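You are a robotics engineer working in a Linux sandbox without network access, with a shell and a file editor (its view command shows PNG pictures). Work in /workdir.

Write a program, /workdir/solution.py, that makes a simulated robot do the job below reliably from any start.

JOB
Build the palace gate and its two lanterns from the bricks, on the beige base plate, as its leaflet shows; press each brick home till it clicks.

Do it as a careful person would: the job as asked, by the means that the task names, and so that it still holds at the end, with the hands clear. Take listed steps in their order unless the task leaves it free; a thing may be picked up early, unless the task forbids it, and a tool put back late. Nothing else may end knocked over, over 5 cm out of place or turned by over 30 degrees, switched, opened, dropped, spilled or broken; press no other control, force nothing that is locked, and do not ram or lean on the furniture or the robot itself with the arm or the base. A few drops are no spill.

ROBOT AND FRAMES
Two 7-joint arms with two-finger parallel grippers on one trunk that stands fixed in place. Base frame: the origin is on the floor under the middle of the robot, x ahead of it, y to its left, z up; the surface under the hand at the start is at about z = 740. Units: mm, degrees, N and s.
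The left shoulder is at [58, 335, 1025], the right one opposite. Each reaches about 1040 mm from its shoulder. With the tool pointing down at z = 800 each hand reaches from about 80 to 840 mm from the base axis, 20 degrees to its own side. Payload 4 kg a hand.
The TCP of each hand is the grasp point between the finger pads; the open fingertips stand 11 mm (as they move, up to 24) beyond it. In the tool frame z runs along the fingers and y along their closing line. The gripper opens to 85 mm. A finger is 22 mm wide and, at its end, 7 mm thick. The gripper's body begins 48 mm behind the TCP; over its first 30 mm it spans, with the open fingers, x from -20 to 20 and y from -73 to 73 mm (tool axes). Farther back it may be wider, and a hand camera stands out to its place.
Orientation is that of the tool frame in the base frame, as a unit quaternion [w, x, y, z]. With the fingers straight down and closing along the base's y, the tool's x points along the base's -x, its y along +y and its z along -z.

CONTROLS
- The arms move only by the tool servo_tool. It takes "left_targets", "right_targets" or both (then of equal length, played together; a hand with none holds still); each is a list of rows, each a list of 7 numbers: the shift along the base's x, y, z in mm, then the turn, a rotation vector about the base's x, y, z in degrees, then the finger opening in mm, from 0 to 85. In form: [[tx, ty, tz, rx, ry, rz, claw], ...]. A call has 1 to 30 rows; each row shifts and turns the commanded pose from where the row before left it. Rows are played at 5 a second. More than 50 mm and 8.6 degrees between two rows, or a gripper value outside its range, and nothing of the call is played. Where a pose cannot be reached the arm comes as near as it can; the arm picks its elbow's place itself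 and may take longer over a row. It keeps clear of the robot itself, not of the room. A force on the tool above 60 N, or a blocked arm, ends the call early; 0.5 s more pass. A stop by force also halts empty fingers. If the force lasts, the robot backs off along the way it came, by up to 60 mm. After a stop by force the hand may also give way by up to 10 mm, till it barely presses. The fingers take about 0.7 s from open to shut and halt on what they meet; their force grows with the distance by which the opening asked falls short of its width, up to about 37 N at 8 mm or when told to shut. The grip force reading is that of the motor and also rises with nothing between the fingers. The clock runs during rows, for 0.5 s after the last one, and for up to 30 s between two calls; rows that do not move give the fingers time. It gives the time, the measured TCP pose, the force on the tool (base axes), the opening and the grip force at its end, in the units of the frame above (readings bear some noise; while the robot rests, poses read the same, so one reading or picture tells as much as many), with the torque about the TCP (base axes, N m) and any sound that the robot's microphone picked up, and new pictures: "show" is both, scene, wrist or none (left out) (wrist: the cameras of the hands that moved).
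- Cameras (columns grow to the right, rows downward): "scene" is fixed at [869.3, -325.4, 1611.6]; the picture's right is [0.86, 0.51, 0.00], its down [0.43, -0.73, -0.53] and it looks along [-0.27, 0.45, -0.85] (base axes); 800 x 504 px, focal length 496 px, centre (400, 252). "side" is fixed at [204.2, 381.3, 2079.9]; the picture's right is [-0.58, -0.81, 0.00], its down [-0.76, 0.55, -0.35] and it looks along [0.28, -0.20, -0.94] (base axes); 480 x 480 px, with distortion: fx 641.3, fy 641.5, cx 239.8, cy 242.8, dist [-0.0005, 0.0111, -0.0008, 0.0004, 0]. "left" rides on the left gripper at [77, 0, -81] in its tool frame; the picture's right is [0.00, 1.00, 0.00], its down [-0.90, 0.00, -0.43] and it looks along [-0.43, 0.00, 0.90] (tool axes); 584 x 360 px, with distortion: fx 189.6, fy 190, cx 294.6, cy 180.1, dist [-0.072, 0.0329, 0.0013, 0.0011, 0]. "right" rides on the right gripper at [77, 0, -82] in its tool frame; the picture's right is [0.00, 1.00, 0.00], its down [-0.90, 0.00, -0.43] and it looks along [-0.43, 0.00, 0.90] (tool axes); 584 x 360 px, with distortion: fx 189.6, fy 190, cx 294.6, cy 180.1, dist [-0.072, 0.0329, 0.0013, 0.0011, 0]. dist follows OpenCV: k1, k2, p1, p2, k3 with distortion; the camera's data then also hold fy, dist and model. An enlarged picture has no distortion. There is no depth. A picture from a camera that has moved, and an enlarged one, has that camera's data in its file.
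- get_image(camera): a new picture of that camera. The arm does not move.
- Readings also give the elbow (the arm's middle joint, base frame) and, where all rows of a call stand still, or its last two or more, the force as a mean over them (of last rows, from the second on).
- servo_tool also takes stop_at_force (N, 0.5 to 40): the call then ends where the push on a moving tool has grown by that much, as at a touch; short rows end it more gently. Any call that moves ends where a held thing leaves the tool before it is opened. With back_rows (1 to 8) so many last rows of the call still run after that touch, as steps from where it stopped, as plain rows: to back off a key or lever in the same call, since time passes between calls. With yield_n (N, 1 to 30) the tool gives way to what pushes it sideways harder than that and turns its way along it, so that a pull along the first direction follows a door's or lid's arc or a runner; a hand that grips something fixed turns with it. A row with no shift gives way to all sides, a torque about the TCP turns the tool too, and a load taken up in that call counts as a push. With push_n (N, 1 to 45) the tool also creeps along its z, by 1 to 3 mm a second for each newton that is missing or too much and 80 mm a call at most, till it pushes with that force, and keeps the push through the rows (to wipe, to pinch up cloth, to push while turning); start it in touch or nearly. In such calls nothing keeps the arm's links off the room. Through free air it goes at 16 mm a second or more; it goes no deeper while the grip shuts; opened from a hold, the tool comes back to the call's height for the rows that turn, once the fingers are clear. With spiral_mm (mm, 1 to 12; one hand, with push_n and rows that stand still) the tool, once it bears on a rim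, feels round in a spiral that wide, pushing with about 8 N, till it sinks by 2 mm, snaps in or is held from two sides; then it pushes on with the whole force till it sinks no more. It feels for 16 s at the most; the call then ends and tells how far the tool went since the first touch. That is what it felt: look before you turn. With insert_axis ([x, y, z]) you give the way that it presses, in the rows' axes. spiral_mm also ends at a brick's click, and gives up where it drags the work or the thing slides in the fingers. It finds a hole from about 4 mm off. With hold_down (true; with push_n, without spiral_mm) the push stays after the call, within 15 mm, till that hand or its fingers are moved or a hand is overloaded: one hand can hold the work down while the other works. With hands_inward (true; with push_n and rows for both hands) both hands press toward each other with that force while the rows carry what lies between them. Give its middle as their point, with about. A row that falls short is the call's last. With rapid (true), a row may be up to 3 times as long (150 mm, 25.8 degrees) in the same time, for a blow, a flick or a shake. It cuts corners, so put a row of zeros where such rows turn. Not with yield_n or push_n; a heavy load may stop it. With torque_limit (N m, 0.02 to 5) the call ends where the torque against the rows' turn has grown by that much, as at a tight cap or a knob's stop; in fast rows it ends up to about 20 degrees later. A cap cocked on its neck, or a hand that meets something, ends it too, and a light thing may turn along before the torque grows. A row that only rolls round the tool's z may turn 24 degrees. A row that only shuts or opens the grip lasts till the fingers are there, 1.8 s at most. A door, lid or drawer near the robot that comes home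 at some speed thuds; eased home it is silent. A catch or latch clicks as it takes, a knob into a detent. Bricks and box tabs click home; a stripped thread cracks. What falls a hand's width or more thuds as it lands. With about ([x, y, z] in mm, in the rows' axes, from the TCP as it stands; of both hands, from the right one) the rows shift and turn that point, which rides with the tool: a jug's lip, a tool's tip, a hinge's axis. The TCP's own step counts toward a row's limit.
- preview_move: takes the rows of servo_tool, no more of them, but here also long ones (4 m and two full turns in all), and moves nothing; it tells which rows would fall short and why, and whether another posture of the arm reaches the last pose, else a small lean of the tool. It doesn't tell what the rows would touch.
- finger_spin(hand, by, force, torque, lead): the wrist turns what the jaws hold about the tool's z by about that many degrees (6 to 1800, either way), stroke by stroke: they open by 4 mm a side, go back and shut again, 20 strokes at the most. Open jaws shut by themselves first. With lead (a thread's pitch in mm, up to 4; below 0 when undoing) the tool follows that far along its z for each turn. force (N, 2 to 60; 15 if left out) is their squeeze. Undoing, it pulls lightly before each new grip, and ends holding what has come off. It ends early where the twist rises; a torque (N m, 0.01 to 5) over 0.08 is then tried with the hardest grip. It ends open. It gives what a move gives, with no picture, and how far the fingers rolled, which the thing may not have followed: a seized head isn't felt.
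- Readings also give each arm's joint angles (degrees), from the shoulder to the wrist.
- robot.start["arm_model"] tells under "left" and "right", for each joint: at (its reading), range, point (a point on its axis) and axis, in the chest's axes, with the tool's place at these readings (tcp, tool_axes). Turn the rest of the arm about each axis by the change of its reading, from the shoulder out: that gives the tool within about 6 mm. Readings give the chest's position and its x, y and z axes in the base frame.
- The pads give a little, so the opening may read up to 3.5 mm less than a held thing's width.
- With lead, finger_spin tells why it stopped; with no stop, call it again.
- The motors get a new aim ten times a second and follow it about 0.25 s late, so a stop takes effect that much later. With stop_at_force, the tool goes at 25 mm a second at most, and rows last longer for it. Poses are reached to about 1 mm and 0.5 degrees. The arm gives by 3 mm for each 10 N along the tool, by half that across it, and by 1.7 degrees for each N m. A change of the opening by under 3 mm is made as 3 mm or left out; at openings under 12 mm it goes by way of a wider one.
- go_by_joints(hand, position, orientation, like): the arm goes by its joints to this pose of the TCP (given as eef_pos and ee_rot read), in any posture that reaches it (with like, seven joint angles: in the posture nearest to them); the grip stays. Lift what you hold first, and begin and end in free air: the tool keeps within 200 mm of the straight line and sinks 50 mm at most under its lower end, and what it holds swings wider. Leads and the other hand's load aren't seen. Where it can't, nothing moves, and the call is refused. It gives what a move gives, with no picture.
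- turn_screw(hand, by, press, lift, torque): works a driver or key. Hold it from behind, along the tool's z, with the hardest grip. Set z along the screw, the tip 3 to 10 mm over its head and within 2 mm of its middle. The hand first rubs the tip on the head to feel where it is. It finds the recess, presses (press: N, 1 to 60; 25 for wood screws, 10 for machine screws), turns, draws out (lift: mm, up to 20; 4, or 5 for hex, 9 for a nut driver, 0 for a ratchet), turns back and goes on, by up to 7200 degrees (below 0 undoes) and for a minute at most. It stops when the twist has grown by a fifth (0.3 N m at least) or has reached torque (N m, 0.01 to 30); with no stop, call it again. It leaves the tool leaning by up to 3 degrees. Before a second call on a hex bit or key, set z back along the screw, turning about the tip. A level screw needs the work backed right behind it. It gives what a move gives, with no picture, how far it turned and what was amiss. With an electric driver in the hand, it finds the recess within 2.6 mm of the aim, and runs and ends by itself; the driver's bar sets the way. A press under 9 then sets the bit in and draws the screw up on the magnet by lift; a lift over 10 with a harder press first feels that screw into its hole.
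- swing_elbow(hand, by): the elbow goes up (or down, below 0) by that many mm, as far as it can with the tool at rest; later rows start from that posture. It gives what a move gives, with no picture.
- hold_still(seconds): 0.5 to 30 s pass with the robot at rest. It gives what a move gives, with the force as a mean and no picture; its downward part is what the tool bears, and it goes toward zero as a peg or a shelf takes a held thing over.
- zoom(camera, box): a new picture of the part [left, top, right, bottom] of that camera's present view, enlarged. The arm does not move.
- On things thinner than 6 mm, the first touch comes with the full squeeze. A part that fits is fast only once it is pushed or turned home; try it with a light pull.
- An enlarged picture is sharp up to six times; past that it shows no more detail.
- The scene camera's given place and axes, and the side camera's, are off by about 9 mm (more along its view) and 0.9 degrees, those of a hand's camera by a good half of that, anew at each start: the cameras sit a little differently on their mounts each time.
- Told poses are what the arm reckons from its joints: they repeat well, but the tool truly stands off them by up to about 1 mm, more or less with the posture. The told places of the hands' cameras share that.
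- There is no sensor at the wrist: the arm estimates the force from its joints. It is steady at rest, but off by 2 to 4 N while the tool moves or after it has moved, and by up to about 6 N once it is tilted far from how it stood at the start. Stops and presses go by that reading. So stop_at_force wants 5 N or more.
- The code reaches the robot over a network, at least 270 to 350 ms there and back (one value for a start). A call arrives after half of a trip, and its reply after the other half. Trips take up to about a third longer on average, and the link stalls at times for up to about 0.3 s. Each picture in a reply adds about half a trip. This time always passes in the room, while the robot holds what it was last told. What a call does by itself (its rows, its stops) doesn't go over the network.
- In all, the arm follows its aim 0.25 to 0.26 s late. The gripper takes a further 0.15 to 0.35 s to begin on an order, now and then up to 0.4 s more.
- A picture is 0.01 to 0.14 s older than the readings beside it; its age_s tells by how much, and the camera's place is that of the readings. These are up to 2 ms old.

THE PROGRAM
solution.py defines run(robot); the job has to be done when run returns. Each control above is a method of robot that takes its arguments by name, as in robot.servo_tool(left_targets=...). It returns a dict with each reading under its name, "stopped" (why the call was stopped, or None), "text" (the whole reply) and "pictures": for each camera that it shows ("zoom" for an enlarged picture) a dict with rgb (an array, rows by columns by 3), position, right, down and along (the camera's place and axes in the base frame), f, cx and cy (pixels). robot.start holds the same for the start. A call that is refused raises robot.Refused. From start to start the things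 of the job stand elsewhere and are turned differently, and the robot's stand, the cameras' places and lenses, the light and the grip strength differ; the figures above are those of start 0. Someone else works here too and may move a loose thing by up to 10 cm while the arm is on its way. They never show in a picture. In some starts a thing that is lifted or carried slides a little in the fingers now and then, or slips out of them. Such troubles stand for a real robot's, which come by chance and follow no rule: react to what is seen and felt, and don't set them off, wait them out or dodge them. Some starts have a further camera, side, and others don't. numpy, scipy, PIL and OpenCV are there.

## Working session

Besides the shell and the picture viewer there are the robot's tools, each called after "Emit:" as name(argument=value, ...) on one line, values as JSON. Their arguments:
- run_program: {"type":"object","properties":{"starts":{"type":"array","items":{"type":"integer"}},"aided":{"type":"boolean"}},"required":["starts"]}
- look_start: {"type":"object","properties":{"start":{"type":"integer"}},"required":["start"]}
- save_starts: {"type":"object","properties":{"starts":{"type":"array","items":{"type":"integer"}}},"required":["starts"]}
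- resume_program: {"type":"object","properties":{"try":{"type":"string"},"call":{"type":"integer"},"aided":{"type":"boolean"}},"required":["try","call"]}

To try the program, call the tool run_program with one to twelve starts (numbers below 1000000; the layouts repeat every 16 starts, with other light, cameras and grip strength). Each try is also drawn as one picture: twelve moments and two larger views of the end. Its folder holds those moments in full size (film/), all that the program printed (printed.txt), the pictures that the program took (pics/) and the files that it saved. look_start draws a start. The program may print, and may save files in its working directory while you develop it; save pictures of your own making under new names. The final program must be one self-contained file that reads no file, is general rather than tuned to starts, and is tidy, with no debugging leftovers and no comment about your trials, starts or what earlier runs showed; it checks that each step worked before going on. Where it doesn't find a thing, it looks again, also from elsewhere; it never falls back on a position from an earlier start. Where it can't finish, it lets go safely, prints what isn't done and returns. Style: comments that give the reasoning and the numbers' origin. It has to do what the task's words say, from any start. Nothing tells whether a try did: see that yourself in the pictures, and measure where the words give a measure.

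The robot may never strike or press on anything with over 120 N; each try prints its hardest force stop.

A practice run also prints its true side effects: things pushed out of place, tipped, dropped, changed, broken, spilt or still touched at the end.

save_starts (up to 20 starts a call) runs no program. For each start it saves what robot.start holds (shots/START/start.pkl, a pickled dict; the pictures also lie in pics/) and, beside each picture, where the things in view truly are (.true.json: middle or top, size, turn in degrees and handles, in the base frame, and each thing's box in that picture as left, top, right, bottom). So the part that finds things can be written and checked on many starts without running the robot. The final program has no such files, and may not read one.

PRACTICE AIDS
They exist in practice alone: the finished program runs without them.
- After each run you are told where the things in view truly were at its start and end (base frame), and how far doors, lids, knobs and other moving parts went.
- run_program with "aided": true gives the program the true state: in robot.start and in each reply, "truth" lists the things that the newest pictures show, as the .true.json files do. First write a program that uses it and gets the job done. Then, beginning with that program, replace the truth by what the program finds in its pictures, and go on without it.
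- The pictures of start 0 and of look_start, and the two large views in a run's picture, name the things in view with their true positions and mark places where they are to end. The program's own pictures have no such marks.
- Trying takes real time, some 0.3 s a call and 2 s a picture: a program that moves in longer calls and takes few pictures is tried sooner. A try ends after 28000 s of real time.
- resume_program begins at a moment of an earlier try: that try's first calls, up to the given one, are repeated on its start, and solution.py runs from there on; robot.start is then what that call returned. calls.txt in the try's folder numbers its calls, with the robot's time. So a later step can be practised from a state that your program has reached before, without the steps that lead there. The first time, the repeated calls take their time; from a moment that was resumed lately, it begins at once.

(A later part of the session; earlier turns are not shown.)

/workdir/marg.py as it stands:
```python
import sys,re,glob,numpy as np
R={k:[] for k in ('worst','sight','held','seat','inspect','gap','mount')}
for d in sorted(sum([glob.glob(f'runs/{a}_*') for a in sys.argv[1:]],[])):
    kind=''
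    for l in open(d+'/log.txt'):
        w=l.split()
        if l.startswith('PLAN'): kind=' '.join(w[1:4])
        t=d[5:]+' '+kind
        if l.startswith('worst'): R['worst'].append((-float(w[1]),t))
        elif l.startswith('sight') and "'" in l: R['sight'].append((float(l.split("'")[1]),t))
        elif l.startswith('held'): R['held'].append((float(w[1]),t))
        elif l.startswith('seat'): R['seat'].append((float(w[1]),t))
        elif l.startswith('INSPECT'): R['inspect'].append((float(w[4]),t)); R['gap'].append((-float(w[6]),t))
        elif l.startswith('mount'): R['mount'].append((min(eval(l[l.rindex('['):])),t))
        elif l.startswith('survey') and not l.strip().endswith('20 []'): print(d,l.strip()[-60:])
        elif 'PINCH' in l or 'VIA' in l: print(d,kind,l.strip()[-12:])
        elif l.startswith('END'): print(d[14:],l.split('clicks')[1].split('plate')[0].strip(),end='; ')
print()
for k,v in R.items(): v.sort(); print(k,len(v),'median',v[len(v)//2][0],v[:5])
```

Emit:
run_program(starts=[227,232,233,234,235,236,237,238,239,240,241,242])

```text
start 227: the program ran to its end; ended at 1045 s after 578 calls; force stops 0; side effects: none; picture: runs/023_start227/film.png
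truly, at the start (base frame, mm): beige base plate middle [527.0, 78.0, 745.0], turned 103.0 degrees; grey two-by-three brick middle [479.0, -53.0, 752.0], turned 176.0 degrees; grey two-by-three brick middle [782.0, 397.0, 752.0], turned -129.0 degrees; red two-by-two brick middle [412.0, -73.0, 752.0], turned -85.0 degrees; red two-by-two brick middle [557.0, -138.0, 752.0], turned -96.0 degrees; teal two-by-six brick middle [521.0, 416.0, 752.0], turned 74.0 degrees; black two-by-three sloped brick middle [659.0, -78.0, 752.0], turned -178.0 degrees; yellow two-by-two brick middle [461.0, -160.0, 752.0], turned -110.0 degrees; black two-by-three sloped brick middle [444.0, 356.0, 752.0], turned 98.0 degrees; red two-by-two brick middle [389.0, 255.0, 752.0], turned 72.0 degrees; red two-by-two brick middle [590.0, -200.0, 752.0], turned -89.0 degrees; teal two-by-four brick middle [466.0, 280.0, 752.0], turned -77.0 degrees; black two-by-three sloped brick middle [400.0, 162.0, 752.0], turned -64.0 degrees; black two-by-three sloped brick middle [677.0, 298.0, 752.0], turned -93.0 degrees; yellow round brick middle [667.0, 75.0, 752.0], turned -96.0 degrees; white round brick middle [317.0, 352.0, 752.0], turned -30.0 degrees
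truly, at the end (base frame, mm): beige base plate middle [525.0, 80.0, 745.0], turned 102.0 degrees; grey two-by-three brick middle [502.0, 34.0, 758.0], turned -78.0 degrees; grey two-by-three brick middle [485.0, 112.0, 758.0], turned -78.0 degrees; red two-by-two brick middle [501.0, 42.0, 777.0], turned -78.0 degrees; red two-by-two brick middle [497.0, 58.0, 835.0], turned -78.0 degrees; teal two-by-six brick middle [494.0, 73.0, 797.0], turned 102.0 degrees; black two-by-three sloped brick middle [489.0, 97.0, 873.0], turned 102.0 degrees; yellow two-by-two brick middle [494.0, 73.0, 816.0], turned -78.0 degrees; black two-by-three sloped brick middle [486.0, 112.0, 816.0], turned 102.0 degrees; red two-by-two brick middle [487.0, 104.0, 777.0], turned 12.0 degrees; red two-by-two brick middle [491.0, 89.0, 835.0], turned -78.0 degrees; teal two-by-four brick middle [494.0, 73.0, 854.0], turned -78.0 degrees; black two-by-three sloped brick middle [502.0, 34.0, 816.0], turned -78.0 degrees; black two-by-three sloped brick middle [499.0, 50.0, 873.0], turned -78.0 degrees; yellow round brick middle [494.0, 73.0, 893.0], turned -78.0 degrees; white round brick middle [559.0, 152.0, 758.0], turned 12.0 degrees
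20 of 20 bricks are home.

start 232: the program ran to its end; ended at 890 s after 502 calls; force stops 0; side effects: none; picture: runs/023_start232/film.png
truly, at the start (base frame, mm): beige base plate middle [590.0, 141.0, 745.0], turned -173.0 degrees; grey two-by-three brick middle [382.0, 90.0, 752.0], turned -9.0 degrees; grey two-by-three brick middle [562.0, 518.0, 752.0], turned -109.0 degrees; red two-by-two brick middle [527.0, 30.0, 752.0], turned -115.0 degrees; red two-by-two brick middle [577.0, -82.0, 752.0], turned -60.0 degrees; teal two-by-six brick middle [639.0, 475.0, 752.0], turned 95.0 degrees; black two-by-three sloped brick middle [561.0, -258.0, 752.0], turned -71.0 degrees; yellow two-by-two brick middle [587.0, -155.0, 752.0], turned -92.0 degrees; black two-by-three sloped brick middle [460.0, 259.0, 752.0], turned -134.0 degrees; red two-by-two brick middle [568.0, 282.0, 752.0], turned 76.0 degrees; red two-by-two brick middle [474.0, -52.0, 752.0], turned -65.0 degrees; teal two-by-four brick middle [531.0, 429.0, 752.0], turned -91.0 degrees; black two-by-three sloped brick middle [740.0, 359.0, 752.0], turned 49.0 degrees; black two-by-three sloped brick middle [716.0, 435.0, 752.0], turned -64.0 degrees; yellow round brick middle [725.0, 193.0, 752.0], turned 100.0 degrees; white round brick middle [488.0, 337.0, 752.0], turned -101.0 degrees
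truly, at the end (base frame, mm): beige base plate middle [588.0, 142.0, 745.0], turned -173.0 degrees; grey two-by-three brick middle [631.0, 115.0, 758.0], turned 7.0 degrees; grey two-by-three brick middle [552.0, 106.0, 758.0], turned -173.0 degrees; red two-by-two brick middle [576.0, 109.0, 835.0], turned -173.0 degrees; red two-by-two brick middle [623.0, 114.0, 777.0], turned -83.0 degrees; teal two-by-six brick middle [592.0, 110.0, 797.0], turned 7.0 degrees; black two-by-three sloped brick middle [568.0, 108.0, 873.0], turned -173.0 degrees; yellow two-by-two brick middle [592.0, 110.0, 816.0], turned -83.0 degrees; black two-by-three sloped brick middle [552.0, 106.0, 816.0], turned -173.0 degrees; red two-by-two brick middle [607.0, 112.0, 835.0], turned 7.0 degrees; red two-by-two brick middle [560.0, 107.0, 777.0], turned -83.0 degrees; teal two-by-four brick middle [592.0, 110.0, 854.0], turned -173.0 degrees; black two-by-three sloped brick middle [631.0, 115.0, 816.0], turned 7.0 degrees; black two-by-three sloped brick middle [615.0, 113.0, 873.0], turned 7.0 degrees; yellow round brick middle [592.0, 110.0, 893.0], turned 7.0 degrees; white round brick middle [519.0, 182.0, 758.0], turned -83.0 degrees
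20 of 20 bricks are home.

start 233: the program ran to its end; ended at 970 s after 539 calls; force stops 0; side effects: none; picture: runs/023_start233/film.png
truly, at the start (base frame, mm): beige base plate middle [595.0, 90.0, 745.0], turned 0.0 degrees; grey two-by-three brick middle [597.0, -107.0, 752.0], turned -158.0 degrees; grey two-by-three brick middle [799.0, 258.0, 752.0], turned 111.0 degrees; red two-by-two brick middle [450.0, -119.0, 752.0], turned -86.0 degrees; red two-by-two brick middle [688.0, -152.0, 752.0], turned -94.0 degrees; teal two-by-six brick middle [694.0, 378.0, 752.0], turned 98.0 degrees; black two-by-three sloped brick middle [629.0, -30.0, 752.0], turned -176.0 degrees; yellow two-by-two brick middle [609.0, -284.0, 752.0], turned -87.0 degrees; black two-by-three sloped brick middle [443.0, 63.0, 752.0], turned -160.0 degrees; red two-by-two brick middle [453.0, 255.0, 752.0], turned 80.0 degrees; red two-by-two brick middle [616.0, -225.0, 752.0], turned -81.0 degrees; teal two-by-four brick middle [602.0, 358.0, 752.0], turned -92.0 degrees; black two-by-three sloped brick middle [509.0, -33.0, 752.0], turned 55.0 degrees; black two-by-three sloped brick middle [859.0, 416.0, 752.0], turned 88.0 degrees; yellow round brick middle [754.0, 72.0, 752.0], turned -141.0 degrees; white round brick middle [563.0, 455.0, 752.0], turned -46.0 degrees
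truly, at the end (base frame, mm): beige base plate middle [595.0, 93.0, 745.0], turned 2.0 degrees; grey two-by-three brick middle [637.0, 63.0, 758.0], turned -178.0 degrees; grey two-by-three brick middle [557.0, 60.0, 758.0], turned -178.0 degrees; red two-by-two brick middle [565.0, 60.0, 777.0], turned 2.0 degrees; red two-by-two brick middle [613.0, 62.0, 835.0], turned -88.0 degrees; teal two-by-six brick middle [597.0, 61.0, 797.0], turned 2.0 degrees; black two-by-three sloped brick middle [621.0, 62.0, 874.0], turned 2.0 degrees; yellow two-by-two brick middle [597.0, 61.0, 816.0], turned -88.0 degrees; black two-by-three sloped brick middle [557.0, 60.0, 816.0], turned -178.0 degrees; red two-by-two brick middle [629.0, 62.0, 777.0], turned 92.0 degrees; red two-by-two brick middle [581.0, 61.0, 835.0], turned -88.0 degrees; teal two-by-four brick middle [597.0, 61.0, 854.0], turned -178.0 degrees; black two-by-three sloped brick middle [637.0, 63.0, 816.0], turned 2.0 degrees; black two-by-three sloped brick middle [573.0, 61.0, 873.0], turned -178.0 degrees; yellow round brick middle [596.0, 62.0, 893.0], turned -88.0 degrees; white round brick middle [530.0, 139.0, 758.0], turned 92.0 degrees
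20 of 20 bricks are home.

start 234: the program ran to its end; ended at 970 s after 540 calls; force stops 0; side effects: none; picture: runs/023_start234/film.png
truly, at the start (base frame, mm): beige base plate middle [588.0, -9.0, 745.0], turned -59.0 degrees; grey two-by-three brick middle [505.0, -388.0, 752.0], turned -154.0 degrees; grey two-by-three brick middle [516.0, 144.0, 752.0], turned 95.0 degrees; red two-by-two brick middle [357.0, -103.0, 752.0], turned -72.0 degrees; red two-by-two brick middle [568.0, -186.0, 752.0], turned -93.0 degrees; teal two-by-six brick middle [556.0, 414.0, 752.0], turned 110.0 degrees; black two-by-three sloped brick middle [427.0, -108.0, 752.0], turned 25.0 degrees; yellow two-by-two brick middle [514.0, -290.0, 752.0], turned -105.0 degrees; black two-by-three sloped brick middle [386.0, -17.0, 752.0], turned 119.0 degrees; red two-by-two brick middle [371.0, 273.0, 752.0], turned 97.0 degrees; red two-by-two brick middle [396.0, -296.0, 752.0], turned -102.0 degrees; teal two-by-four brick middle [459.0, 254.0, 752.0], turned -106.0 degrees; black two-by-three sloped brick middle [382.0, 340.0, 752.0], turned -172.0 degrees; black two-by-three sloped brick middle [643.0, 324.0, 752.0], turned -82.0 degrees; yellow round brick middle [636.0, -151.0, 752.0], turned 112.0 degrees; white round brick middle [378.0, 177.0, 752.0], turned 164.0 degrees
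truly, at the end (base frame, mm): beige base plate middle [591.0, -5.0, 745.0], turned -60.0 degrees; grey two-by-three brick middle [543.0, 14.0, 758.0], turned -60.0 degrees; grey two-by-three brick middle [583.0, -55.0, 758.0], turned 120.0 degrees; red two-by-two brick middle [547.0, 7.0, 777.0], turned -150.0 degrees; red two-by-two brick middle [579.0, -48.0, 777.0], turned -60.0 degrees; teal two-by-six brick middle [563.0, -20.0, 796.0], turned 120.0 degrees; black two-by-three sloped brick middle [583.0, -55.0, 816.0], turned -60.0 degrees; yellow two-by-two brick middle [563.0, -20.0, 816.0], turned -60.0 degrees; black two-by-three sloped brick middle [543.0, 14.0, 816.0], turned 120.0 degrees; red two-by-two brick middle [555.0, -7.0, 835.0], turned 30.0 degrees; red two-by-two brick middle [571.0, -34.0, 835.0], turned -60.0 degrees; teal two-by-four brick middle [563.0, -20.0, 854.0], turned -60.0 degrees; black two-by-three sloped brick middle [551.0, 0.0, 873.0], turned 120.0 degrees; black two-by-three sloped brick middle [575.0, -41.0, 873.0], turned -60.0 degrees; yellow round brick middle [563.0, -20.0, 893.0], turned 120.0 degrees; white round brick middle [601.0, 75.0, 758.0], turned -150.0 degrees
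20 of 20 bricks are home.

start 235: the program ran to its end; ended at 1169 s after 621 calls; force stops 0; side effects: none; picture: runs/023_start235/film.png
truly, at the start (base frame, mm): beige base plate middle [639.0, -78.0, 745.0], turned -90.0 degrees; grey two-by-three brick middle [435.0, 84.0, 752.0], turned 85.0 degrees; grey two-by-three brick middle [752.0, 483.0, 752.0], turned -64.0 degrees; red two-by-two brick middle [487.0, 4.0, 752.0], turned -93.0 degrees; red two-by-two brick middle [509.0, -111.0, 752.0], turned -77.0 degrees; teal two-by-six brick middle [677.0, 387.0, 752.0], turned 79.0 degrees; black two-by-three sloped brick middle [358.0, -55.0, 752.0], turned 138.0 degrees; yellow two-by-two brick middle [586.0, -200.0, 752.0], turned -76.0 degrees; black two-by-three sloped brick middle [708.0, 281.0, 752.0], turned 130.0 degrees; red two-by-two brick middle [357.0, 329.0, 752.0], turned 75.0 degrees; red two-by-two brick middle [400.0, -119.0, 752.0], turned -104.0 degrees; teal two-by-four brick middle [474.0, 404.0, 752.0], turned -106.0 degrees; black two-by-three sloped brick middle [352.0, 118.0, 752.0], turned 121.0 degrees; black two-by-three sloped brick middle [419.0, 157.0, 752.0], turned 93.0 degrees; yellow round brick middle [326.0, -131.0, 752.0], turned 129.0 degrees; white round brick middle [596.0, 401.0, 752.0], turned 51.0 degrees
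truly, at the end (base frame, mm): beige base plate middle [638.0, -77.0, 745.0], turned -88.0 degrees; grey two-by-three brick middle [669.0, -36.0, 758.0], turned 92.0 degrees; grey two-by-three brick middle [671.0, -116.0, 758.0], turned -88.0 degrees; red two-by-two brick middle [669.0, -44.0, 777.0], turned -88.0 degrees; red two-by-two brick middle [671.0, -108.0, 777.0], turned -88.0 degrees; teal two-by-six brick middle [670.0, -76.0, 797.0], turned 92.0 degrees; black two-by-three sloped brick middle [671.0, -116.0, 816.0], turned -88.0 degrees; yellow two-by-two brick middle [670.0, -76.0, 816.0], turned -88.0 degrees; black two-by-three sloped brick middle [670.0, -100.0, 873.0], turned -88.0 degrees; red two-by-two brick middle [670.0, -92.0, 835.0], turned 92.0 degrees; red two-by-two brick middle [669.0, -60.0, 835.0], turned -88.0 degrees; teal two-by-four brick middle [670.0, -76.0, 854.0], turned 92.0 degrees; black two-by-three sloped brick middle [669.0, -52.0, 873.0], turned 92.0 degrees; black two-by-three sloped brick middle [669.0, -36.0, 816.0], turned 92.0 degrees; yellow round brick middle [670.0, -76.0, 893.0], turned -178.0 degrees; white round brick middle [592.0, -143.0, 758.0], turned 2.0 degrees
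20 of 20 bricks are home.

start 236: the program ran to its end; ended at 1083 s after 585 calls; force stops 0; side effects: none; picture: runs/023_start236/film.png
truly, at the start (base frame, mm): beige base plate middle [674.0, 26.0, 745.0], turned -95.0 degrees; grey two-by-three brick middle [549.0, 118.0, 752.0], turned -115.0 degrees; grey two-by-three brick middle [806.0, 390.0, 752.0], turned -94.0 degrees; red two-by-two brick middle [473.0, -188.0, 752.0], turned -76.0 degrees; red two-by-two brick middle [483.0, -122.0, 752.0], turned -111.0 degrees; teal two-by-six brick middle [639.0, 400.0, 752.0], turned 102.0 degrees; black two-by-three sloped brick middle [670.0, -241.0, 752.0], turned -98.0 degrees; yellow two-by-two brick middle [562.0, -146.0, 752.0], turned -102.0 degrees; black two-by-three sloped brick middle [521.0, 46.0, 752.0], turned -10.0 degrees; red two-by-two brick middle [467.0, 289.0, 752.0], turned 61.0 degrees; red two-by-two brick middle [566.0, -309.0, 752.0], turned -120.0 degrees; teal two-by-four brick middle [566.0, 309.0, 752.0], turned -88.0 degrees; black two-by-three sloped brick middle [469.0, -57.0, 752.0], turned 164.0 degrees; black two-by-three sloped brick middle [420.0, 102.0, 752.0], turned 95.0 degrees; yellow round brick middle [504.0, -281.0, 752.0], turned -55.0 degrees; white round brick middle [588.0, 223.0, 752.0], turned -98.0 degrees
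truly, at the end (base frame, mm): beige base plate middle [674.0, 25.0, 745.0], turned -94.0 degrees; grey two-by-three brick middle [639.0, -13.0, 758.0], turned -94.0 degrees; grey two-by-three brick middle [645.0, 67.0, 758.0], turned -94.0 degrees; red two-by-two brick middle [641.0, 11.0, 835.0], turned -94.0 degrees; red two-by-two brick middle [640.0, -5.0, 777.0], turned -94.0 degrees; teal two-by-six brick middle [642.0, 27.0, 797.0], turned 86.0 degrees; black two-by-three sloped brick middle [644.0, 51.0, 873.0], turned 86.0 degrees; yellow two-by-two brick middle [642.0, 27.0, 816.0], turned -94.0 degrees; black two-by-three sloped brick middle [639.0, -13.0, 816.0], turned -94.0 degrees; red two-by-two brick middle [645.0, 59.0, 777.0], turned 86.0 degrees; red two-by-two brick middle [644.0, 43.0, 835.0], turned -94.0 degrees; teal two-by-four brick middle [642.0, 27.0, 854.0], turned -94.0 degrees; black two-by-three sloped brick middle [641.0, 3.0, 873.0], turned -94.0 degrees; black two-by-three sloped brick middle [645.0, 67.0, 816.0], turned 86.0 degrees; yellow round brick middle [642.0, 27.0, 893.0], turned -94.0 degrees; white round brick middle [727.0, 85.0, 758.0], turned 176.0 degrees
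20 of 20 bricks are home.

start 237: the program ran to its end; ended at 930 s after 521 calls; force stops 0; side effects: none; picture: runs/023_start237/film.png
truly, at the start (base frame, mm): beige base plate middle [559.0, 65.0, 745.0], turned -62.0 degrees; grey two-by-three brick middle [506.0, -148.0, 752.0], turned -70.0 degrees; grey two-by-three brick middle [786.0, 404.0, 752.0], turned -58.0 degrees; red two-by-two brick middle [422.0, -90.0, 752.0], turned -105.0 degrees; red two-by-two brick middle [544.0, -86.0, 752.0], turned -79.0 degrees; teal two-by-six brick middle [644.0, 456.0, 752.0], turned 87.0 degrees; black two-by-three sloped brick middle [736.0, -80.0, 752.0], turned 124.0 degrees; yellow two-by-two brick middle [654.0, -96.0, 752.0], turned -76.0 degrees; black two-by-three sloped brick middle [702.0, 206.0, 752.0], turned 97.0 degrees; red two-by-two brick middle [494.0, 307.0, 752.0], turned 98.0 degrees; red two-by-two brick middle [639.0, -153.0, 752.0], turned -107.0 degrees; teal two-by-four brick middle [464.0, 392.0, 752.0], turned -112.0 degrees; black two-by-three sloped brick middle [388.0, 182.0, 752.0], turned 17.0 degrees; black two-by-three sloped brick middle [443.0, 248.0, 752.0], turned -18.0 degrees; yellow round brick middle [717.0, 73.0, 752.0], turned 114.0 degrees; white round brick middle [516.0, 215.0, 752.0], turned -119.0 degrees
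truly, at the end (base frame, mm): beige base plate middle [563.0, 67.0, 745.0], turned -64.0 degrees; grey two-by-three brick middle [551.0, 17.0, 758.0], turned -64.0 degrees; grey two-by-three brick middle [516.0, 89.0, 758.0], turned -64.0 degrees; red two-by-two brick middle [520.0, 82.0, 777.0], turned -64.0 degrees; red two-by-two brick middle [548.0, 25.0, 777.0], turned -64.0 degrees; teal two-by-six brick middle [534.0, 53.0, 797.0], turned 116.0 degrees; black two-by-three sloped brick middle [523.0, 75.0, 873.0], turned 116.0 degrees; yellow two-by-two brick middle [534.0, 53.0, 816.0], turned -64.0 degrees; black two-by-three sloped brick middle [516.0, 89.0, 816.0], turned 116.0 degrees; red two-by-two brick middle [541.0, 39.0, 835.0], turned 26.0 degrees; red two-by-two brick middle [527.0, 68.0, 835.0], turned -64.0 degrees; teal two-by-four brick middle [534.0, 53.0, 854.0], turned -64.0 degrees; black two-by-three sloped brick middle [544.0, 32.0, 873.0], turned -64.0 degrees; black two-by-three sloped brick middle [551.0, 17.0, 816.0], turned -64.0 degrees; yellow round brick middle [534.0, 53.0, 893.0], turned 116.0 degrees; white round brick middle [634.0, 31.0, 758.0], turned -64.0 degrees
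20 of 20 bricks are home.

start 238: the program ran to its end; ended at 936 s after 516 calls; force stops 0; side effects: none; picture: runs/023_start238/film.png
truly, at the start (base frame, mm): beige base plate middle [524.0, 148.0, 745.0], turned 0.0 degrees; grey two-by-three brick middle [618.0, -182.0, 752.0], turned 0.0 degrees; grey two-by-three brick middle [619.0, 470.0, 752.0], turned -66.0 degrees; red two-by-two brick middle [505.0, -22.0, 752.0], turned -102.0 degrees; red two-by-two brick middle [529.0, -87.0, 752.0], turned -106.0 degrees; teal two-by-six brick middle [697.0, 421.0, 752.0], turned 77.0 degrees; black two-by-three sloped brick middle [435.0, 19.0, 752.0], turned 68.0 degrees; yellow two-by-two brick middle [395.0, -76.0, 752.0], turned -120.0 degrees; black two-by-three sloped brick middle [338.0, 32.0, 752.0], turned 148.0 degrees; red two-by-two brick middle [444.0, 385.0, 752.0], turned 53.0 degrees; red two-by-two brick middle [498.0, -207.0, 752.0], turned -87.0 degrees; teal two-by-four brick middle [464.0, 304.0, 752.0], turned -71.0 degrees; black two-by-three sloped brick middle [513.0, 464.0, 752.0], turned 159.0 degrees; black two-by-three sloped brick middle [350.0, 245.0, 752.0], turned 137.0 degrees; yellow round brick middle [549.0, -335.0, 752.0], turned 94.0 degrees; white round brick middle [420.0, 483.0, 752.0], turned 126.0 degrees
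truly, at the end (base frame, mm): beige base plate middle [524.0, 144.0, 745.0], turned 1.0 degrees; grey two-by-three brick middle [563.0, 177.0, 758.0], turned 1.0 degrees; grey two-by-three brick middle [483.0, 175.0, 758.0], turned 1.0 degrees; red two-by-two brick middle [491.0, 175.0, 777.0], turned -89.0 degrees; red two-by-two brick middle [507.0, 175.0, 835.0], turned -89.0 degrees; teal two-by-six brick middle [523.0, 176.0, 797.0], turned 1.0 degrees; black two-by-three sloped brick middle [563.0, 177.0, 816.0], turned 1.0 degrees; yellow two-by-two brick middle [523.0, 176.0, 816.0], turned -89.0 degrees; black two-by-three sloped brick middle [483.0, 175.0, 816.0], turned -179.0 degrees; red two-by-two brick middle [555.0, 176.0, 777.0], turned 1.0 degrees; red two-by-two brick middle [539.0, 176.0, 835.0], turned 1.0 degrees; teal two-by-four brick middle [523.0, 176.0, 854.0], turned -179.0 degrees; black two-by-three sloped brick middle [547.0, 176.0, 873.0], turned 1.0 degrees; black two-by-three sloped brick middle [499.0, 175.0, 873.0], turned -179.0 degrees; yellow round brick middle [523.0, 176.0, 893.0], turned 91.0 degrees; white round brick middle [589.0, 97.0, 758.0], turned 91.0 degrees
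20 of 20 bricks are home.

start 239: the program ran to its end; ended at 1039 s after 575 calls; force stops 0; side effects: none; picture: runs/023_start239/film.png
truly, at the start (base frame, mm): beige base plate middle [547.0, 4.0, 745.0], turned -138.0 degrees; grey two-by-three brick middle [554.0, -375.0, 752.0], turned -59.0 degrees; grey two-by-three brick middle [627.0, 313.0, 752.0], turned 88.0 degrees; red two-by-two brick middle [476.0, -147.0, 752.0], turned -94.0 degrees; red two-by-two brick middle [568.0, -157.0, 752.0], turned -75.0 degrees; teal two-by-six brick middle [623.0, 417.0, 752.0], turned 67.0 degrees; black two-by-three sloped brick middle [760.0, 11.0, 752.0], turned 150.0 degrees; yellow two-by-two brick middle [613.0, -211.0, 752.0], turned -89.0 degrees; black two-by-three sloped brick middle [712.0, 374.0, 752.0], turned 129.0 degrees; red two-by-two brick middle [635.0, 179.0, 752.0], turned 64.0 degrees; red two-by-two brick middle [606.0, -290.0, 752.0], turned -77.0 degrees; teal two-by-four brick middle [550.0, 291.0, 752.0], turned -85.0 degrees; black two-by-three sloped brick middle [765.0, 122.0, 752.0], turned 60.0 degrees; black two-by-three sloped brick middle [496.0, 162.0, 752.0], turned 115.0 degrees; yellow round brick middle [464.0, -296.0, 752.0], turned -110.0 degrees; white round brick middle [509.0, 394.0, 752.0], turned -69.0 degrees
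truly, at the end (base frame, mm): beige base plate middle [546.0, 2.0, 745.0], turned -139.0 degrees; grey two-by-three brick middle [555.0, 52.0, 758.0], turned 41.0 degrees; grey two-by-three brick middle [495.0, -1.0, 758.0], turned 41.0 degrees; red two-by-two brick middle [549.0, 47.0, 777.0], turned -49.0 degrees; red two-by-two brick middle [501.0, 5.0, 777.0], turned -49.0 degrees; teal two-by-six brick middle [525.0, 26.0, 797.0], turned 41.0 degrees; black two-by-three sloped brick middle [507.0, 10.0, 873.0], turned -139.0 degrees; yellow two-by-two brick middle [525.0, 26.0, 816.0], turned -49.0 degrees; black two-by-three sloped brick middle [555.0, 52.0, 816.0], turned 41.0 degrees; red two-by-two brick middle [513.0, 15.0, 835.0], turned 41.0 degrees; red two-by-two brick middle [537.0, 36.0, 835.0], turned -49.0 degrees; teal two-by-four brick middle [525.0, 26.0, 854.0], turned -139.0 degrees; black two-by-three sloped brick middle [543.0, 42.0, 873.0], turned 41.0 degrees; black two-by-three sloped brick middle [495.0, -1.0, 816.0], turned -139.0 degrees; yellow round brick middle [525.0, 26.0, 893.0], turned -49.0 degrees; white round brick middle [530.0, -77.0, 758.0], turned -139.0 degrees
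20 of 20 bricks are home.

start 240: the program ran to its end; ended at 1367 s after 683 calls; force stops 0; side effects: none; picture: runs/023_start240/film.png
truly, at the start (base frame, mm): beige base plate middle [576.0, 76.0, 745.0], turned 169.0 degrees; grey two-by-three brick middle [501.0, -57.0, 752.0], turned 68.0 degrees; grey two-by-three brick middle [749.0, 282.0, 752.0], turned 160.0 degrees; red two-by-two brick middle [428.0, -36.0, 752.0], turned -76.0 degrees; red two-by-two brick middle [604.0, -92.0, 752.0], turned -91.0 degrees; teal two-by-six brick middle [760.0, 439.0, 752.0], turned 83.0 degrees; black two-by-three sloped brick middle [768.0, 39.0, 752.0], turned -94.0 degrees; yellow two-by-two brick middle [662.0, -97.0, 752.0], turned -74.0 degrees; black two-by-three sloped brick middle [447.0, 40.0, 752.0], turned 78.0 degrees; red two-by-two brick middle [435.0, 297.0, 752.0], turned 77.0 degrees; red two-by-two brick middle [686.0, -240.0, 752.0], turned -106.0 degrees; teal two-by-four brick middle [512.0, 393.0, 752.0], turned -52.0 degrees; black two-by-three sloped brick middle [584.0, 410.0, 752.0], turned 98.0 degrees; black two-by-three sloped brick middle [678.0, 500.0, 752.0], turned 5.0 degrees; yellow round brick middle [643.0, -156.0, 752.0], turned -91.0 degrees; white round brick middle [517.0, 268.0, 752.0], turned 72.0 degrees
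truly, at the end (base frame, mm): beige base plate middle [574.0, 77.0, 745.0], turned 168.0 degrees; grey two-by-three brick middle [542.0, 117.0, 758.0], turned -12.0 degrees; grey two-by-three brick middle [620.0, 99.0, 758.0], turned 168.0 degrees; red two-by-two brick middle [550.0, 115.0, 777.0], turned -12.0 degrees; red two-by-two brick middle [612.0, 101.0, 777.0], turned -102.0 degrees; teal two-by-six brick middle [581.0, 108.0, 797.0], turned 168.0 degrees; black two-by-three sloped brick middle [557.0, 113.0, 873.0], turned 168.0 degrees; yellow two-by-two brick middle [581.0, 108.0, 816.0], turned -12.0 degrees; black two-by-three sloped brick middle [542.0, 117.0, 816.0], turned 168.0 degrees; red two-by-two brick middle [565.0, 111.0, 835.0], turned 78.0 degrees; red two-by-two brick middle [597.0, 105.0, 835.0], turned -102.0 degrees; teal two-by-four brick middle [581.0, 108.0, 854.0], turned -12.0 degrees; black two-by-three sloped brick middle [620.0, 100.0, 816.0], turned -12.0 degrees; black two-by-three sloped brick middle [604.0, 103.0, 873.0], turned -12.0 degrees; yellow round brick middle [581.0, 108.0, 893.0], turned -102.0 degrees; white round brick middle [626.0, 16.0, 758.0], turned -12.0 degrees
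20 of 20 bricks are home.

start 241: the program ran to its end; ended at 1148 s after 599 calls; force stops 0; side effects: none; picture: runs/023_start241/film.png
truly, at the start (base frame, mm): beige base plate middle [696.0, -33.0, 745.0], turned 157.0 degrees; grey two-by-three brick middle [451.0, -24.0, 752.0], turned 55.0 degrees; grey two-by-three brick middle [673.0, 124.0, 752.0], turned 127.0 degrees; red two-by-two brick middle [488.0, -154.0, 752.0], turned -100.0 degrees; red two-by-two brick middle [537.0, -40.0, 752.0], turned -51.0 degrees; teal two-by-six brick middle [674.0, 417.0, 752.0], turned 110.0 degrees; black two-by-three sloped brick middle [791.0, -211.0, 752.0], turned 97.0 degrees; yellow two-by-two brick middle [564.0, -209.0, 752.0], turned -62.0 degrees; black two-by-three sloped brick middle [759.0, 368.0, 752.0], turned 50.0 degrees; red two-by-two brick middle [561.0, 332.0, 752.0], turned 87.0 degrees; red two-by-two brick middle [662.0, -188.0, 752.0], turned -103.0 degrees; teal two-by-four brick middle [533.0, 193.0, 752.0], turned -92.0 degrees; black two-by-three sloped brick middle [749.0, 192.0, 752.0], turned 71.0 degrees; black two-by-three sloped brick middle [605.0, 113.0, 752.0], turned 96.0 degrees; yellow round brick middle [597.0, -292.0, 752.0], turned -135.0 degrees; white round brick middle [783.0, 268.0, 752.0], turned 151.0 degrees
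truly, at the end (base frame, mm): beige base plate middle [694.0, -28.0, 745.0], turned 157.0 degrees; grey two-by-three brick middle [743.0, -15.0, 758.0], turned 157.0 degrees; grey two-by-three brick middle [669.0, 17.0, 758.0], turned 157.0 degrees; red two-by-two brick middle [736.0, -11.0, 777.0], turned -113.0 degrees; red two-by-two brick middle [677.0, 14.0, 777.0], turned -23.0 degrees; teal two-by-six brick middle [706.0, 1.0, 797.0], turned -23.0 degrees; black two-by-three sloped brick middle [728.0, -8.0, 873.0], turned -23.0 degrees; yellow two-by-two brick middle [706.0, 1.0, 816.0], turned -23.0 degrees; black two-by-three sloped brick middle [743.0, -15.0, 816.0], turned -23.0 degrees; red two-by-two brick middle [692.0, 7.0, 835.0], turned 67.0 degrees; red two-by-two brick middle [721.0, -5.0, 835.0], turned -113.0 degrees; teal two-by-four brick middle [706.0, 1.0, 854.0], turned -23.0 degrees; black two-by-three sloped brick middle [684.0, 11.0, 874.0], turned 157.0 degrees; black two-by-three sloped brick middle [669.0, 17.0, 816.0], turned 157.0 degrees; yellow round brick middle [706.0, 1.0, 893.0], turned -113.0 degrees; white round brick middle [734.0, -98.0, 758.0], turned 67.0 degrees
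20 of 20 bricks are home.

start 242: the program ran to its end; ended at 1073 s after 574 calls; force stops 0; side effects: none; picture: runs/023_start242/film.png
truly, at the start (base frame, mm): beige base plate middle [605.0, 16.0, 745.0], turned 79.0 degrees; grey two-by-three brick middle [461.0, -56.0, 752.0], turned 158.0 degrees; grey two-by-three brick middle [438.0, 336.0, 752.0], turned 41.0 degrees; red two-by-two brick middle [546.0, -145.0, 752.0], turned -108.0 degrees; red two-by-two brick middle [651.0, -116.0, 752.0], turned -127.0 degrees; teal two-by-six brick middle [751.0, 252.0, 752.0], turned 96.0 degrees; black two-by-three sloped brick middle [499.0, -311.0, 752.0], turned -138.0 degrees; yellow two-by-two brick middle [667.0, -252.0, 752.0], turned -116.0 degrees; black two-by-three sloped brick middle [449.0, 87.0, 752.0], turned 150.0 degrees; red two-by-two brick middle [456.0, 237.0, 752.0], turned 95.0 degrees; red two-by-two brick middle [438.0, -156.0, 752.0], turned -67.0 degrees; teal two-by-four brick middle [561.0, 262.0, 752.0], turned -124.0 degrees; black two-by-three sloped brick middle [525.0, 181.0, 752.0], turned -30.0 degrees; black two-by-three sloped brick middle [708.0, 156.0, 752.0], turned 43.0 degrees; yellow round brick middle [773.0, -82.0, 752.0], turned 1.0 degrees; white round brick middle [736.0, 410.0, 752.0], turned -65.0 degrees
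truly, at the end (base frame, mm): beige base plate middle [608.0, 18.0, 745.0], turned 78.0 degrees; grey two-by-three brick middle [585.0, 64.0, 758.0], turned 78.0 degrees; grey two-by-three brick middle [569.0, -14.0, 758.0], turned 78.0 degrees; red two-by-two brick middle [570.0, -6.0, 777.0], turned -102.0 degrees; red two-by-two brick middle [574.0, 9.0, 835.0], turned -102.0 degrees; teal two-by-six brick middle [577.0, 25.0, 797.0], turned 78.0 degrees; black two-by-three sloped brick middle [582.0, 49.0, 873.0], turned 78.0 degrees; yellow two-by-two brick middle [577.0, 25.0, 816.0], turned -102.0 degrees; black two-by-three sloped brick middle [585.0, 64.0, 816.0], turned 78.0 degrees; red two-by-two brick middle [580.0, 41.0, 835.0], turned 78.0 degrees; red two-by-two brick middle [584.0, 56.0, 777.0], turned -12.0 degrees; teal two-by-four brick middle [577.0, 25.0, 854.0], turned -102.0 degrees; black two-by-three sloped brick middle [569.0, -14.0, 816.0], turned -102.0 degrees; black two-by-three sloped brick middle [572.0, 2.0, 873.0], turned -102.0 degrees; yellow round brick middle [577.0, 25.0, 893.0], turned 78.0 degrees; white round brick middle [642.0, -54.0, 758.0], turned -12.0 degrees
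20 of 20 bricks are home.
```

```bash
cd /workdir; ./py marg.py 023 2>&1 | cut -c1-330; for r in runs/023_* runs/022_*; do echo "${r:5}: $(grep -h '^SETBACK' $r/log.txt | cut -c9-60 | head -6 | tr '\n' ';') $(grep -h '^ONTOP' $r/log.txt | awk '{printf "%s@%s=%s ",$2,$3,$4}') pops $(grep -c "pop" $r/log.txt) blocked $(grep -c blocked $r/log.txt) refused $(grep -c REFUSED $r/log.txt)"; done
```

```text
227 [17, 3]; 232 [19, 1]; 233 [14, 6]; 234 [10, 10]; 235 [5, 15]; 236 [14, 6]; runs/023_start237 19 black cap 804.0]]  VIA
237 [17, 3]; 238 [15, 5]; 239 [11, 9]; runs/023_start240  183.]), 13.0), (array([599., 546.]), 0.0)] 20 ['black cap']
240 [14, 6]; 241 [13, 7]; 242 [13, 7]; 
worst 24 median -0.14 [(-0.29, '023_start239 '), (-0.25, '023_start234 '), (-0.24, '023_start235 '), (-0.22, '023_start242 '), (-0.21, '023_start237 ')]
sight 264 median 0.81 [(0.02, '023_start242 0 grey 2x3'), (0.04, '023_start233 5 yellow 2x2'), (0.21, '023_start240 0 black cap'), (0.38, '023_start240 0 black cap'), (0.63, '023_start241 6 black slope')]
held 764 median 0.71 [(0.49, '023_start241 6 black slope'), (0.5, '023_start235 15 white round'), (0.5, '023_start241 12 black slope'), (0.51, '023_start239 13 yellow round'), (0.51, '023_start239 13 yellow round')]
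seat 745 median 0.79 [(0.59, '023_start239 15 white round'), (0.6, '023_start235 17 orange 2x2'), (0.61, '023_start236 17 orange 2x2'), (0.61, '023_start236 17 orange 2x2'), (0.62, '023_start233 16 orange 2x2')]
inspect 250 median 0.75 [(0.53, '023_start239 1 grey 2x3'), (0.55, '023_start236 6 black slope'), (0.55, '023_start241 7 black slope'), (0.56, '023_start233 16 orange 2x2'), (0.56, '023_start236 19 black cap')]
gap 250 median 0.03 [(-2.73, '023_start239 4 teal 2x6'), (-2.54, '023_start239 10 teal 2x4'), (-2.33, '023_start227 4 teal 2x6'), (-0.78, '023_start235 12 black slope'), (-0.7, '023_start236 15 white round')]
mount 24 median 0.89 [(0.81, '023_start236 '), (0.81, '023_start241 '), (0.83, '023_start240 '), (0.84, '023_start235 '), (0.85, '023_start233 ')]
023_start227: 17 the orange 2x2 slipped out; 4@0=1 6@-12=1  pops 0 blocked 0 refused 0
023_start232:   pops 0 blocked 0 refused 0
023_start233: 5 the yellow 2x2 is not where it was;  pops 0 blocked 0 refused 0
023_start234: 17 the orange 2x2 slipped out;  pops 0 blocked 0 refused 0
023_start235:  12@-12=1  pops 1 blocked 1 refused 0
023_start236: 17 the orange 2x2 slipped out; 8@0=1 17@0=1  pops 2 blocked 0 refused 1
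023_start237:   pops 0 blocked 0 refused 0
023_start238:   pops 0 blocked 0 refused 0
023_start239:  1@0=1 4@0=1 7@-12=1 10@0=1  pops 0 blocked 0 refused 0
023_start240: 0 the black cap is not where it was;0 the black cap is not where it was;3 the red 2x2 slipped out;5 the yellow 2x2 slipped out;  pops 0 blocked 0 refused 0
023_start241: 6 the fingers did not close on the black slope;  pops 0 blocked 0 refused 0
023_start242: 0 the grey 2x3 is not where it was;17 the orange 2x2 slipped out; 10@0=1  pops 0 blocked 0 refused 0
022_start220: 6 the black slope slipped out;15 the white round slipped out;15 the white round is not where it was;17 the orange 2x2 slipped out;  pops 0 blocked 0 refused 2
022_start221: 6 the black slope is not where it was; 6@-12=1  pops 0 blocked 0 refused 0
022_start222:  10@0=1  pops 0 blocked 0 refused 0
022_start223: 0 the grey 2x3 slipped out;19 the black cap slipped out; 4@0=1 6@-12=1  pops 1 blocked 0 refused 0
022_start224: 7 the black slope is not where it was;  pops 0 blocked 0 refused 0
022_start225:   pops 0 blocked 0 refused 1
022_start226:   pops 0 blocked 0 refused 0
022_start227: 1 the grey 2x3 needs another grip;1 the fingers did not close on the grey 2x3;1 there is no way to bring a grey 2x3 to its place;1 there is no way to bring a grey 2x3 to its place;1 there is no way to bring a grey 2x3 to its place;1 there is no way to bring a grey 2x3 to its place;  pops 0 blocked 0 refused 0
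022_start228:  4@0=1 5@0=1 7@-12=1 10@0=1  pops 1 blocked 1 refused 0
022_start229: 0 the grey 2x3 slipped out; 4@0=1 7@-12=1 10@0=1 18@0=1  pops 0 blocked 1 refused 0
022_start230:  9@0=1  pops 1 blocked 0 refused 0
022_start231: 1 the grey 2x3 is not where it was;6 the black slope slipped out; 4@0=1 10@0=1 18@0=1  pops 0 blocked 0 refused 0
```

```bash
cd /workdir && for r in 023_start227 023_start234 023_start236 023_start242 022_start220; do echo == $r; awk '/^PLAN 17/{c++} c==1{print} /^SETBACK 17/{exit}' runs/$r/log.txt | grep -v "view" | cut -c1-200 | tail -7; done
```

```text
== 023_start227
    l 894.00 [376.8 444.7 769.3] F [ 1.  -0.1  2.1] T [0.0, 0.09, 0.25] op 47.70 0.00 sw -2 
    l 895.90 [376.9 444.7 769.6] F [ 1.09 -0.12  2.13] T [0.0, 0.1, 0.26] op 31.70 24.90 sw -2 
    l 897.60 [376.6 444.6 807.7] F [-1.   0.2  1.1] T [-0.05, -0.3, -0.01] op 31.70 24.60 sw 1 
held 0.73 [ 3.59  0.07 30.18] d [-0.48  0.07  0.62] [-0.06 -0.08  0.17]
travel left [[565.0, 155.0, 826.0]]  
    l 901.80 [521.7 312.2 810.2] F [-0.2 -0.4  0.4] T [0.06, -0.02, 0.06] op 0.00 19.80 sw 2 {'stopped': 'stopped (left hand): the held thing left the tool; the commanded pose is now the measured one'
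SETBACK 17 the orange 2x2 slipped out
== 023_start234
    l 807.30 [427.7 421.5 768.3] F [-0.1  0.2 -0.8] T [-0.02, 0.06, -0.02] op 48.50 0.10 sw 2 
    l 809.30 [427.8 421.  768.4] F [-0.06  0.47 -0.64] T [-0.07, 0.05, -0.05] op 31.50 35.60 sw 2 
    l 810.90 [428.  421.  806.3] F [-0.7  1.3 -3.1] T [-0.15, -0.12, -0.06] op 31.50 36.30 sw 2 
held 0.74 [ 1.04  0.02 28.54] d [-0.44  0.02  0.16] [-0.06 -0.4   0.11]
travel left [[605.0, 72.0, 824.0]]  
    l 816.20 [591.3 200.  817. ] F [ 1.2 -1.2 -0.9] T [0.24, 0.2, -0.1] op 0.00 28.60 sw 2 {'stopped': 'stopped (left hand): the held thing left the tool; the commanded pose is now the measured one', 
SETBACK 17 the orange 2x2 slipped out
== 023_start236
    l 885.00 [392.9 439.3 807.8] F [ 1.7 -0.6 -1.7] T [-0.07, 0.16, -0.03] op 31.70 37.70 sw 2 
held 0.69 [ 3.31  0.06 29.05] d [-0.65  0.06 -1.07] [ 0.08  0.23 -0.12]
travel left [[728.0, 93.0, 824.0]]  
REFUSED it found no way there; nothing moved
    l 891.70 [619.2 357.2 803.8] F [-0.5  0.3 -0.7] T [-0.18, -0.13, 0.01] op 31.70 38.40 sw 1 
    l 894.00 [646.7 322.4 803.7] F [-0.1  0.3 -0.4] T [-0.16, -0.13, 0.02] op 0.00 26.90 sw 1 {'stopped': 'stopped (left hand): the held thing left the tool; the commanded pose is now the measured one
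SETBACK 17 the orange 2x2 slipped out
== 023_start242
    l 891.20 [567.7 424.8 768.6] F [ 0.  -0.6 -0.2] T [-0.01, 0.08, -0.16] op 47.50 0.10 sw 1 
    l 893.40 [567.4 424.7 768.6] F [-0.11 -0.65 -0.04] T [0.0, 0.06, -0.16] op 31.50 30.90 sw 1 
    l 895.10 [567.8 424.  806.8] F [ 0.4 -1.9 -1.7] T [0.31, 0.31, -0.12] op 31.50 30.70 sw 2 
held 0.72 [ 0.53  0.71 29.08] d [-0.59  0.71  0.47] [-0.05 -0.52  0.07]
travel left [[669.0, 68.0, 825.0]]  
    l 900.90 [673.9 216.4 816.4] F [-1.  -1.1 -1.2] T [0.15, 0.07, -0.09] op 0.00 24.80 sw 2 {'stopped': 'stopped (left hand): the held thing left the tool; the commanded pose is now the measured one'
SETBACK 17 the orange 2x2 slipped out
== 022_start220
    l 949.50 [393.2 440.8 769.4] F [-0.82 -0.09  0.03] T [-0.05, -0.49, 0.01] op 31.60 36.90 sw -4 
    l 951.10 [393.  440.5 807.4] F [ 0.5 -0.9  0.3] T [-0.07, -0.13, -0.23] op 31.60 36.80 sw 1 
held 0.70 [ 2.68  0.91 29.51] d [-0.97  0.91  0.06] [ 0.17 -0.5  -0.27]
travel left [[736.0, 91.0, 825.0]]  
REFUSED it found no way there; nothing moved
    l 956.60 [602.5 384.2 805.2] F [-0.2 -0.1  1.3] T [-0.03, -0.13, -0.14] op 0.00 27.70 sw 4 {'stopped': 'stopped (left hand): the held thing left the tool; the commanded pose is now the measured on
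SETBACK 17 the orange 2x2 slipped out
```

```bash
cd /workdir && grep -v "^  " runs/023_start240/log.txt | cut -c1-230 | sed -n 15,62p
```

```text
worst 0.14 3
mount left [-8.94  6.86  1.71] [-0.07  0.2   0.12] [576.34  75.46] 169.29 [0.92, 0.92, 0.95, 0.97]
survey [576.34  75.46] 169.29 [(array([881., 183.]), 13.0), (array([599., 546.]), 0.0)] 20 ['black cap']
travel left [[586.0, 102.0, 960.0], [565.0, 52.0, 960.0]]  
ROUND plate 0.93 1.00 [576.47  75.45] found [] missing ['black cap']
FALLEN black cap None
travel left [[588.0, 99.0, 960.0]]  
ROUND plate 0.97 1.00 [576.44  75.43] found [] missing ['black cap']
FALLEN black cap (array([372.11,  64.94, 770.78]), array([ 0.69,  0.51, -0.51]), 0.5463946583067475, 21.014228438821988)
travel left [[368.0, 65.0, 871.0]]  
NEAR black cap [(array([378.84,  54.7 , 755.87]), array([ 1., -0., -0.]), 0.12351051123023087, -21.969480410667604, False)]
travel left [[368.0, 65.0, 960.0], [568.0, 100.0, 960.0]]  
ROUND plate 0.96 1.00 [576.33  75.63] found [] missing ['black cap']
FALLEN black cap (array([402.78,  69.35, 775.25]), array([ 0.85,  0.08, -0.53]), 0.5699456699621251, 23.534186685947397)
travel left [[402.0, 65.0, 875.0]]  
NEAR black cap [(array([414.42,  67.56, 755.87]), array([ 1.,  0., -0.]), 0.02326053689695303, -31.693727920995553, False)]
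travel left [[402.0, 65.0, 960.0], [686.0, 118.0, 960.0]]  
ROUND plate 0.95 0.91 [576.39  75.76] found [] missing ['black cap']
FALLEN black cap (array([762.61,  60.02, 764.51]), array([0.93, 0.36, 0.02]), 0.49776883978634384, 15.811265857138794)
travel left [[703.0, 83.0, 865.0]]  
NEAR black cap [(array([769.28,  59.55, 755.87]), array([ 1., -0., -0.]), 0.3444559781069943, -0.46015381711947095, False), (array([757.  ,  47.85, 777.26]), array([ 0.99, -0.01,  0.1 ]), 0.5223588641712459, 13.961067997870906, Tr
PLAN 0 black cap [757.    47.85 777.26] left [725.   175.35] up [ 0.99 -0.01  0.1 ] release [ 0.42 -0.    0.91] down [ 0.49 -0.01 -0.87] w 32 cost 23
travel left [[745.0, 48.0, 831.0]]  
sight black cap ('0.38', array([-0.39, -0.19,  4.04]), array([-12.95,  -0.34,   1.48]))
SETBACK 0 the black cap is not where it was
travel left [[745.0, 49.0, 960.0], [664.0, 61.0, 960.0]]  
ROUND plate 0.90 1.00 [576.48  75.76] found [] missing ['black cap']
FALLEN black cap (array([763.41,  64.8 , 758.47]), array([ 0.93,  0.22, -0.28]), 0.5931706362262232, 21.885357260360085)
travel left [[708.0, 90.0, 858.0]]  
NEAR black cap [(array([763.25,  61.05, 753.79]), array([ 0.92,  0.31, -0.26]), 0.3706784043139098, 1.861056388251878, False), (array([750.05,  53.59, 752.72]), array([ 0.12,  0.95, -0.28]), 0.5136487005440196, 16.037572653313905,
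PLAN 0 black cap [750.05  53.59 752.72] left [724.32 172.83] up [ 0.12  0.95 -0.28] release [0.   0.42 0.91] down [ 0.64 -0.14 -0.75] w 32 cost 27
travel left [[818.0, 190.0, 834.0], [814.0, 131.0, 822.0], [730.0, 62.0, 811.0]]  
sight black cap ('0.21', array([ 10.3 , -12.74,  -2.27]), array([ -1.72,   1.52, -14.08]))
SETBACK 0 the black cap is not where it was
travel left [[730.0, 62.0, 960.0], [668.0, 69.0, 960.0]]  
ROUND plate 0.87 0.93 [576.56  75.42] found [] missing ['black cap']
FALLEN black cap None
travel left [[680.0, 100.0, 960.0]]  
ROUND plate 0.92 1.00 [576.03  75.5 ] found [] missing ['black cap']
FALLEN black cap None
travel left [[578.0, 50.0, 960.0]]  
ROUND plate 0.93 1.00 [576.21  75.24] found [] missing ['black cap']
FALLEN black cap (array([391.58,  58.67, 785.38]), array([1.  , 0.01, 0.  ]), 0.5624221462733584, 22.304325358702627)
travel left [[396.0, 60.0, 885.0]]  
NEAR black cap [(array([416.78,  61.91, 755.87]), array([ 1., -0.,  0.]), 0.03189687293930565, -25.766353291916243, False)]
travel left [[395.0, 60.0, 960.0], [676.0, 99.0, 960.0]]  
ROUND gone black slope [ 548.56 -224.79  749.6 ] 0.15
ROUND plate 0.89 0.94 [576.36  75.52] found [('black cap', array([ 553.88, -232.95,  743.2 ]), 0.7783445577762612)] missing []
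```

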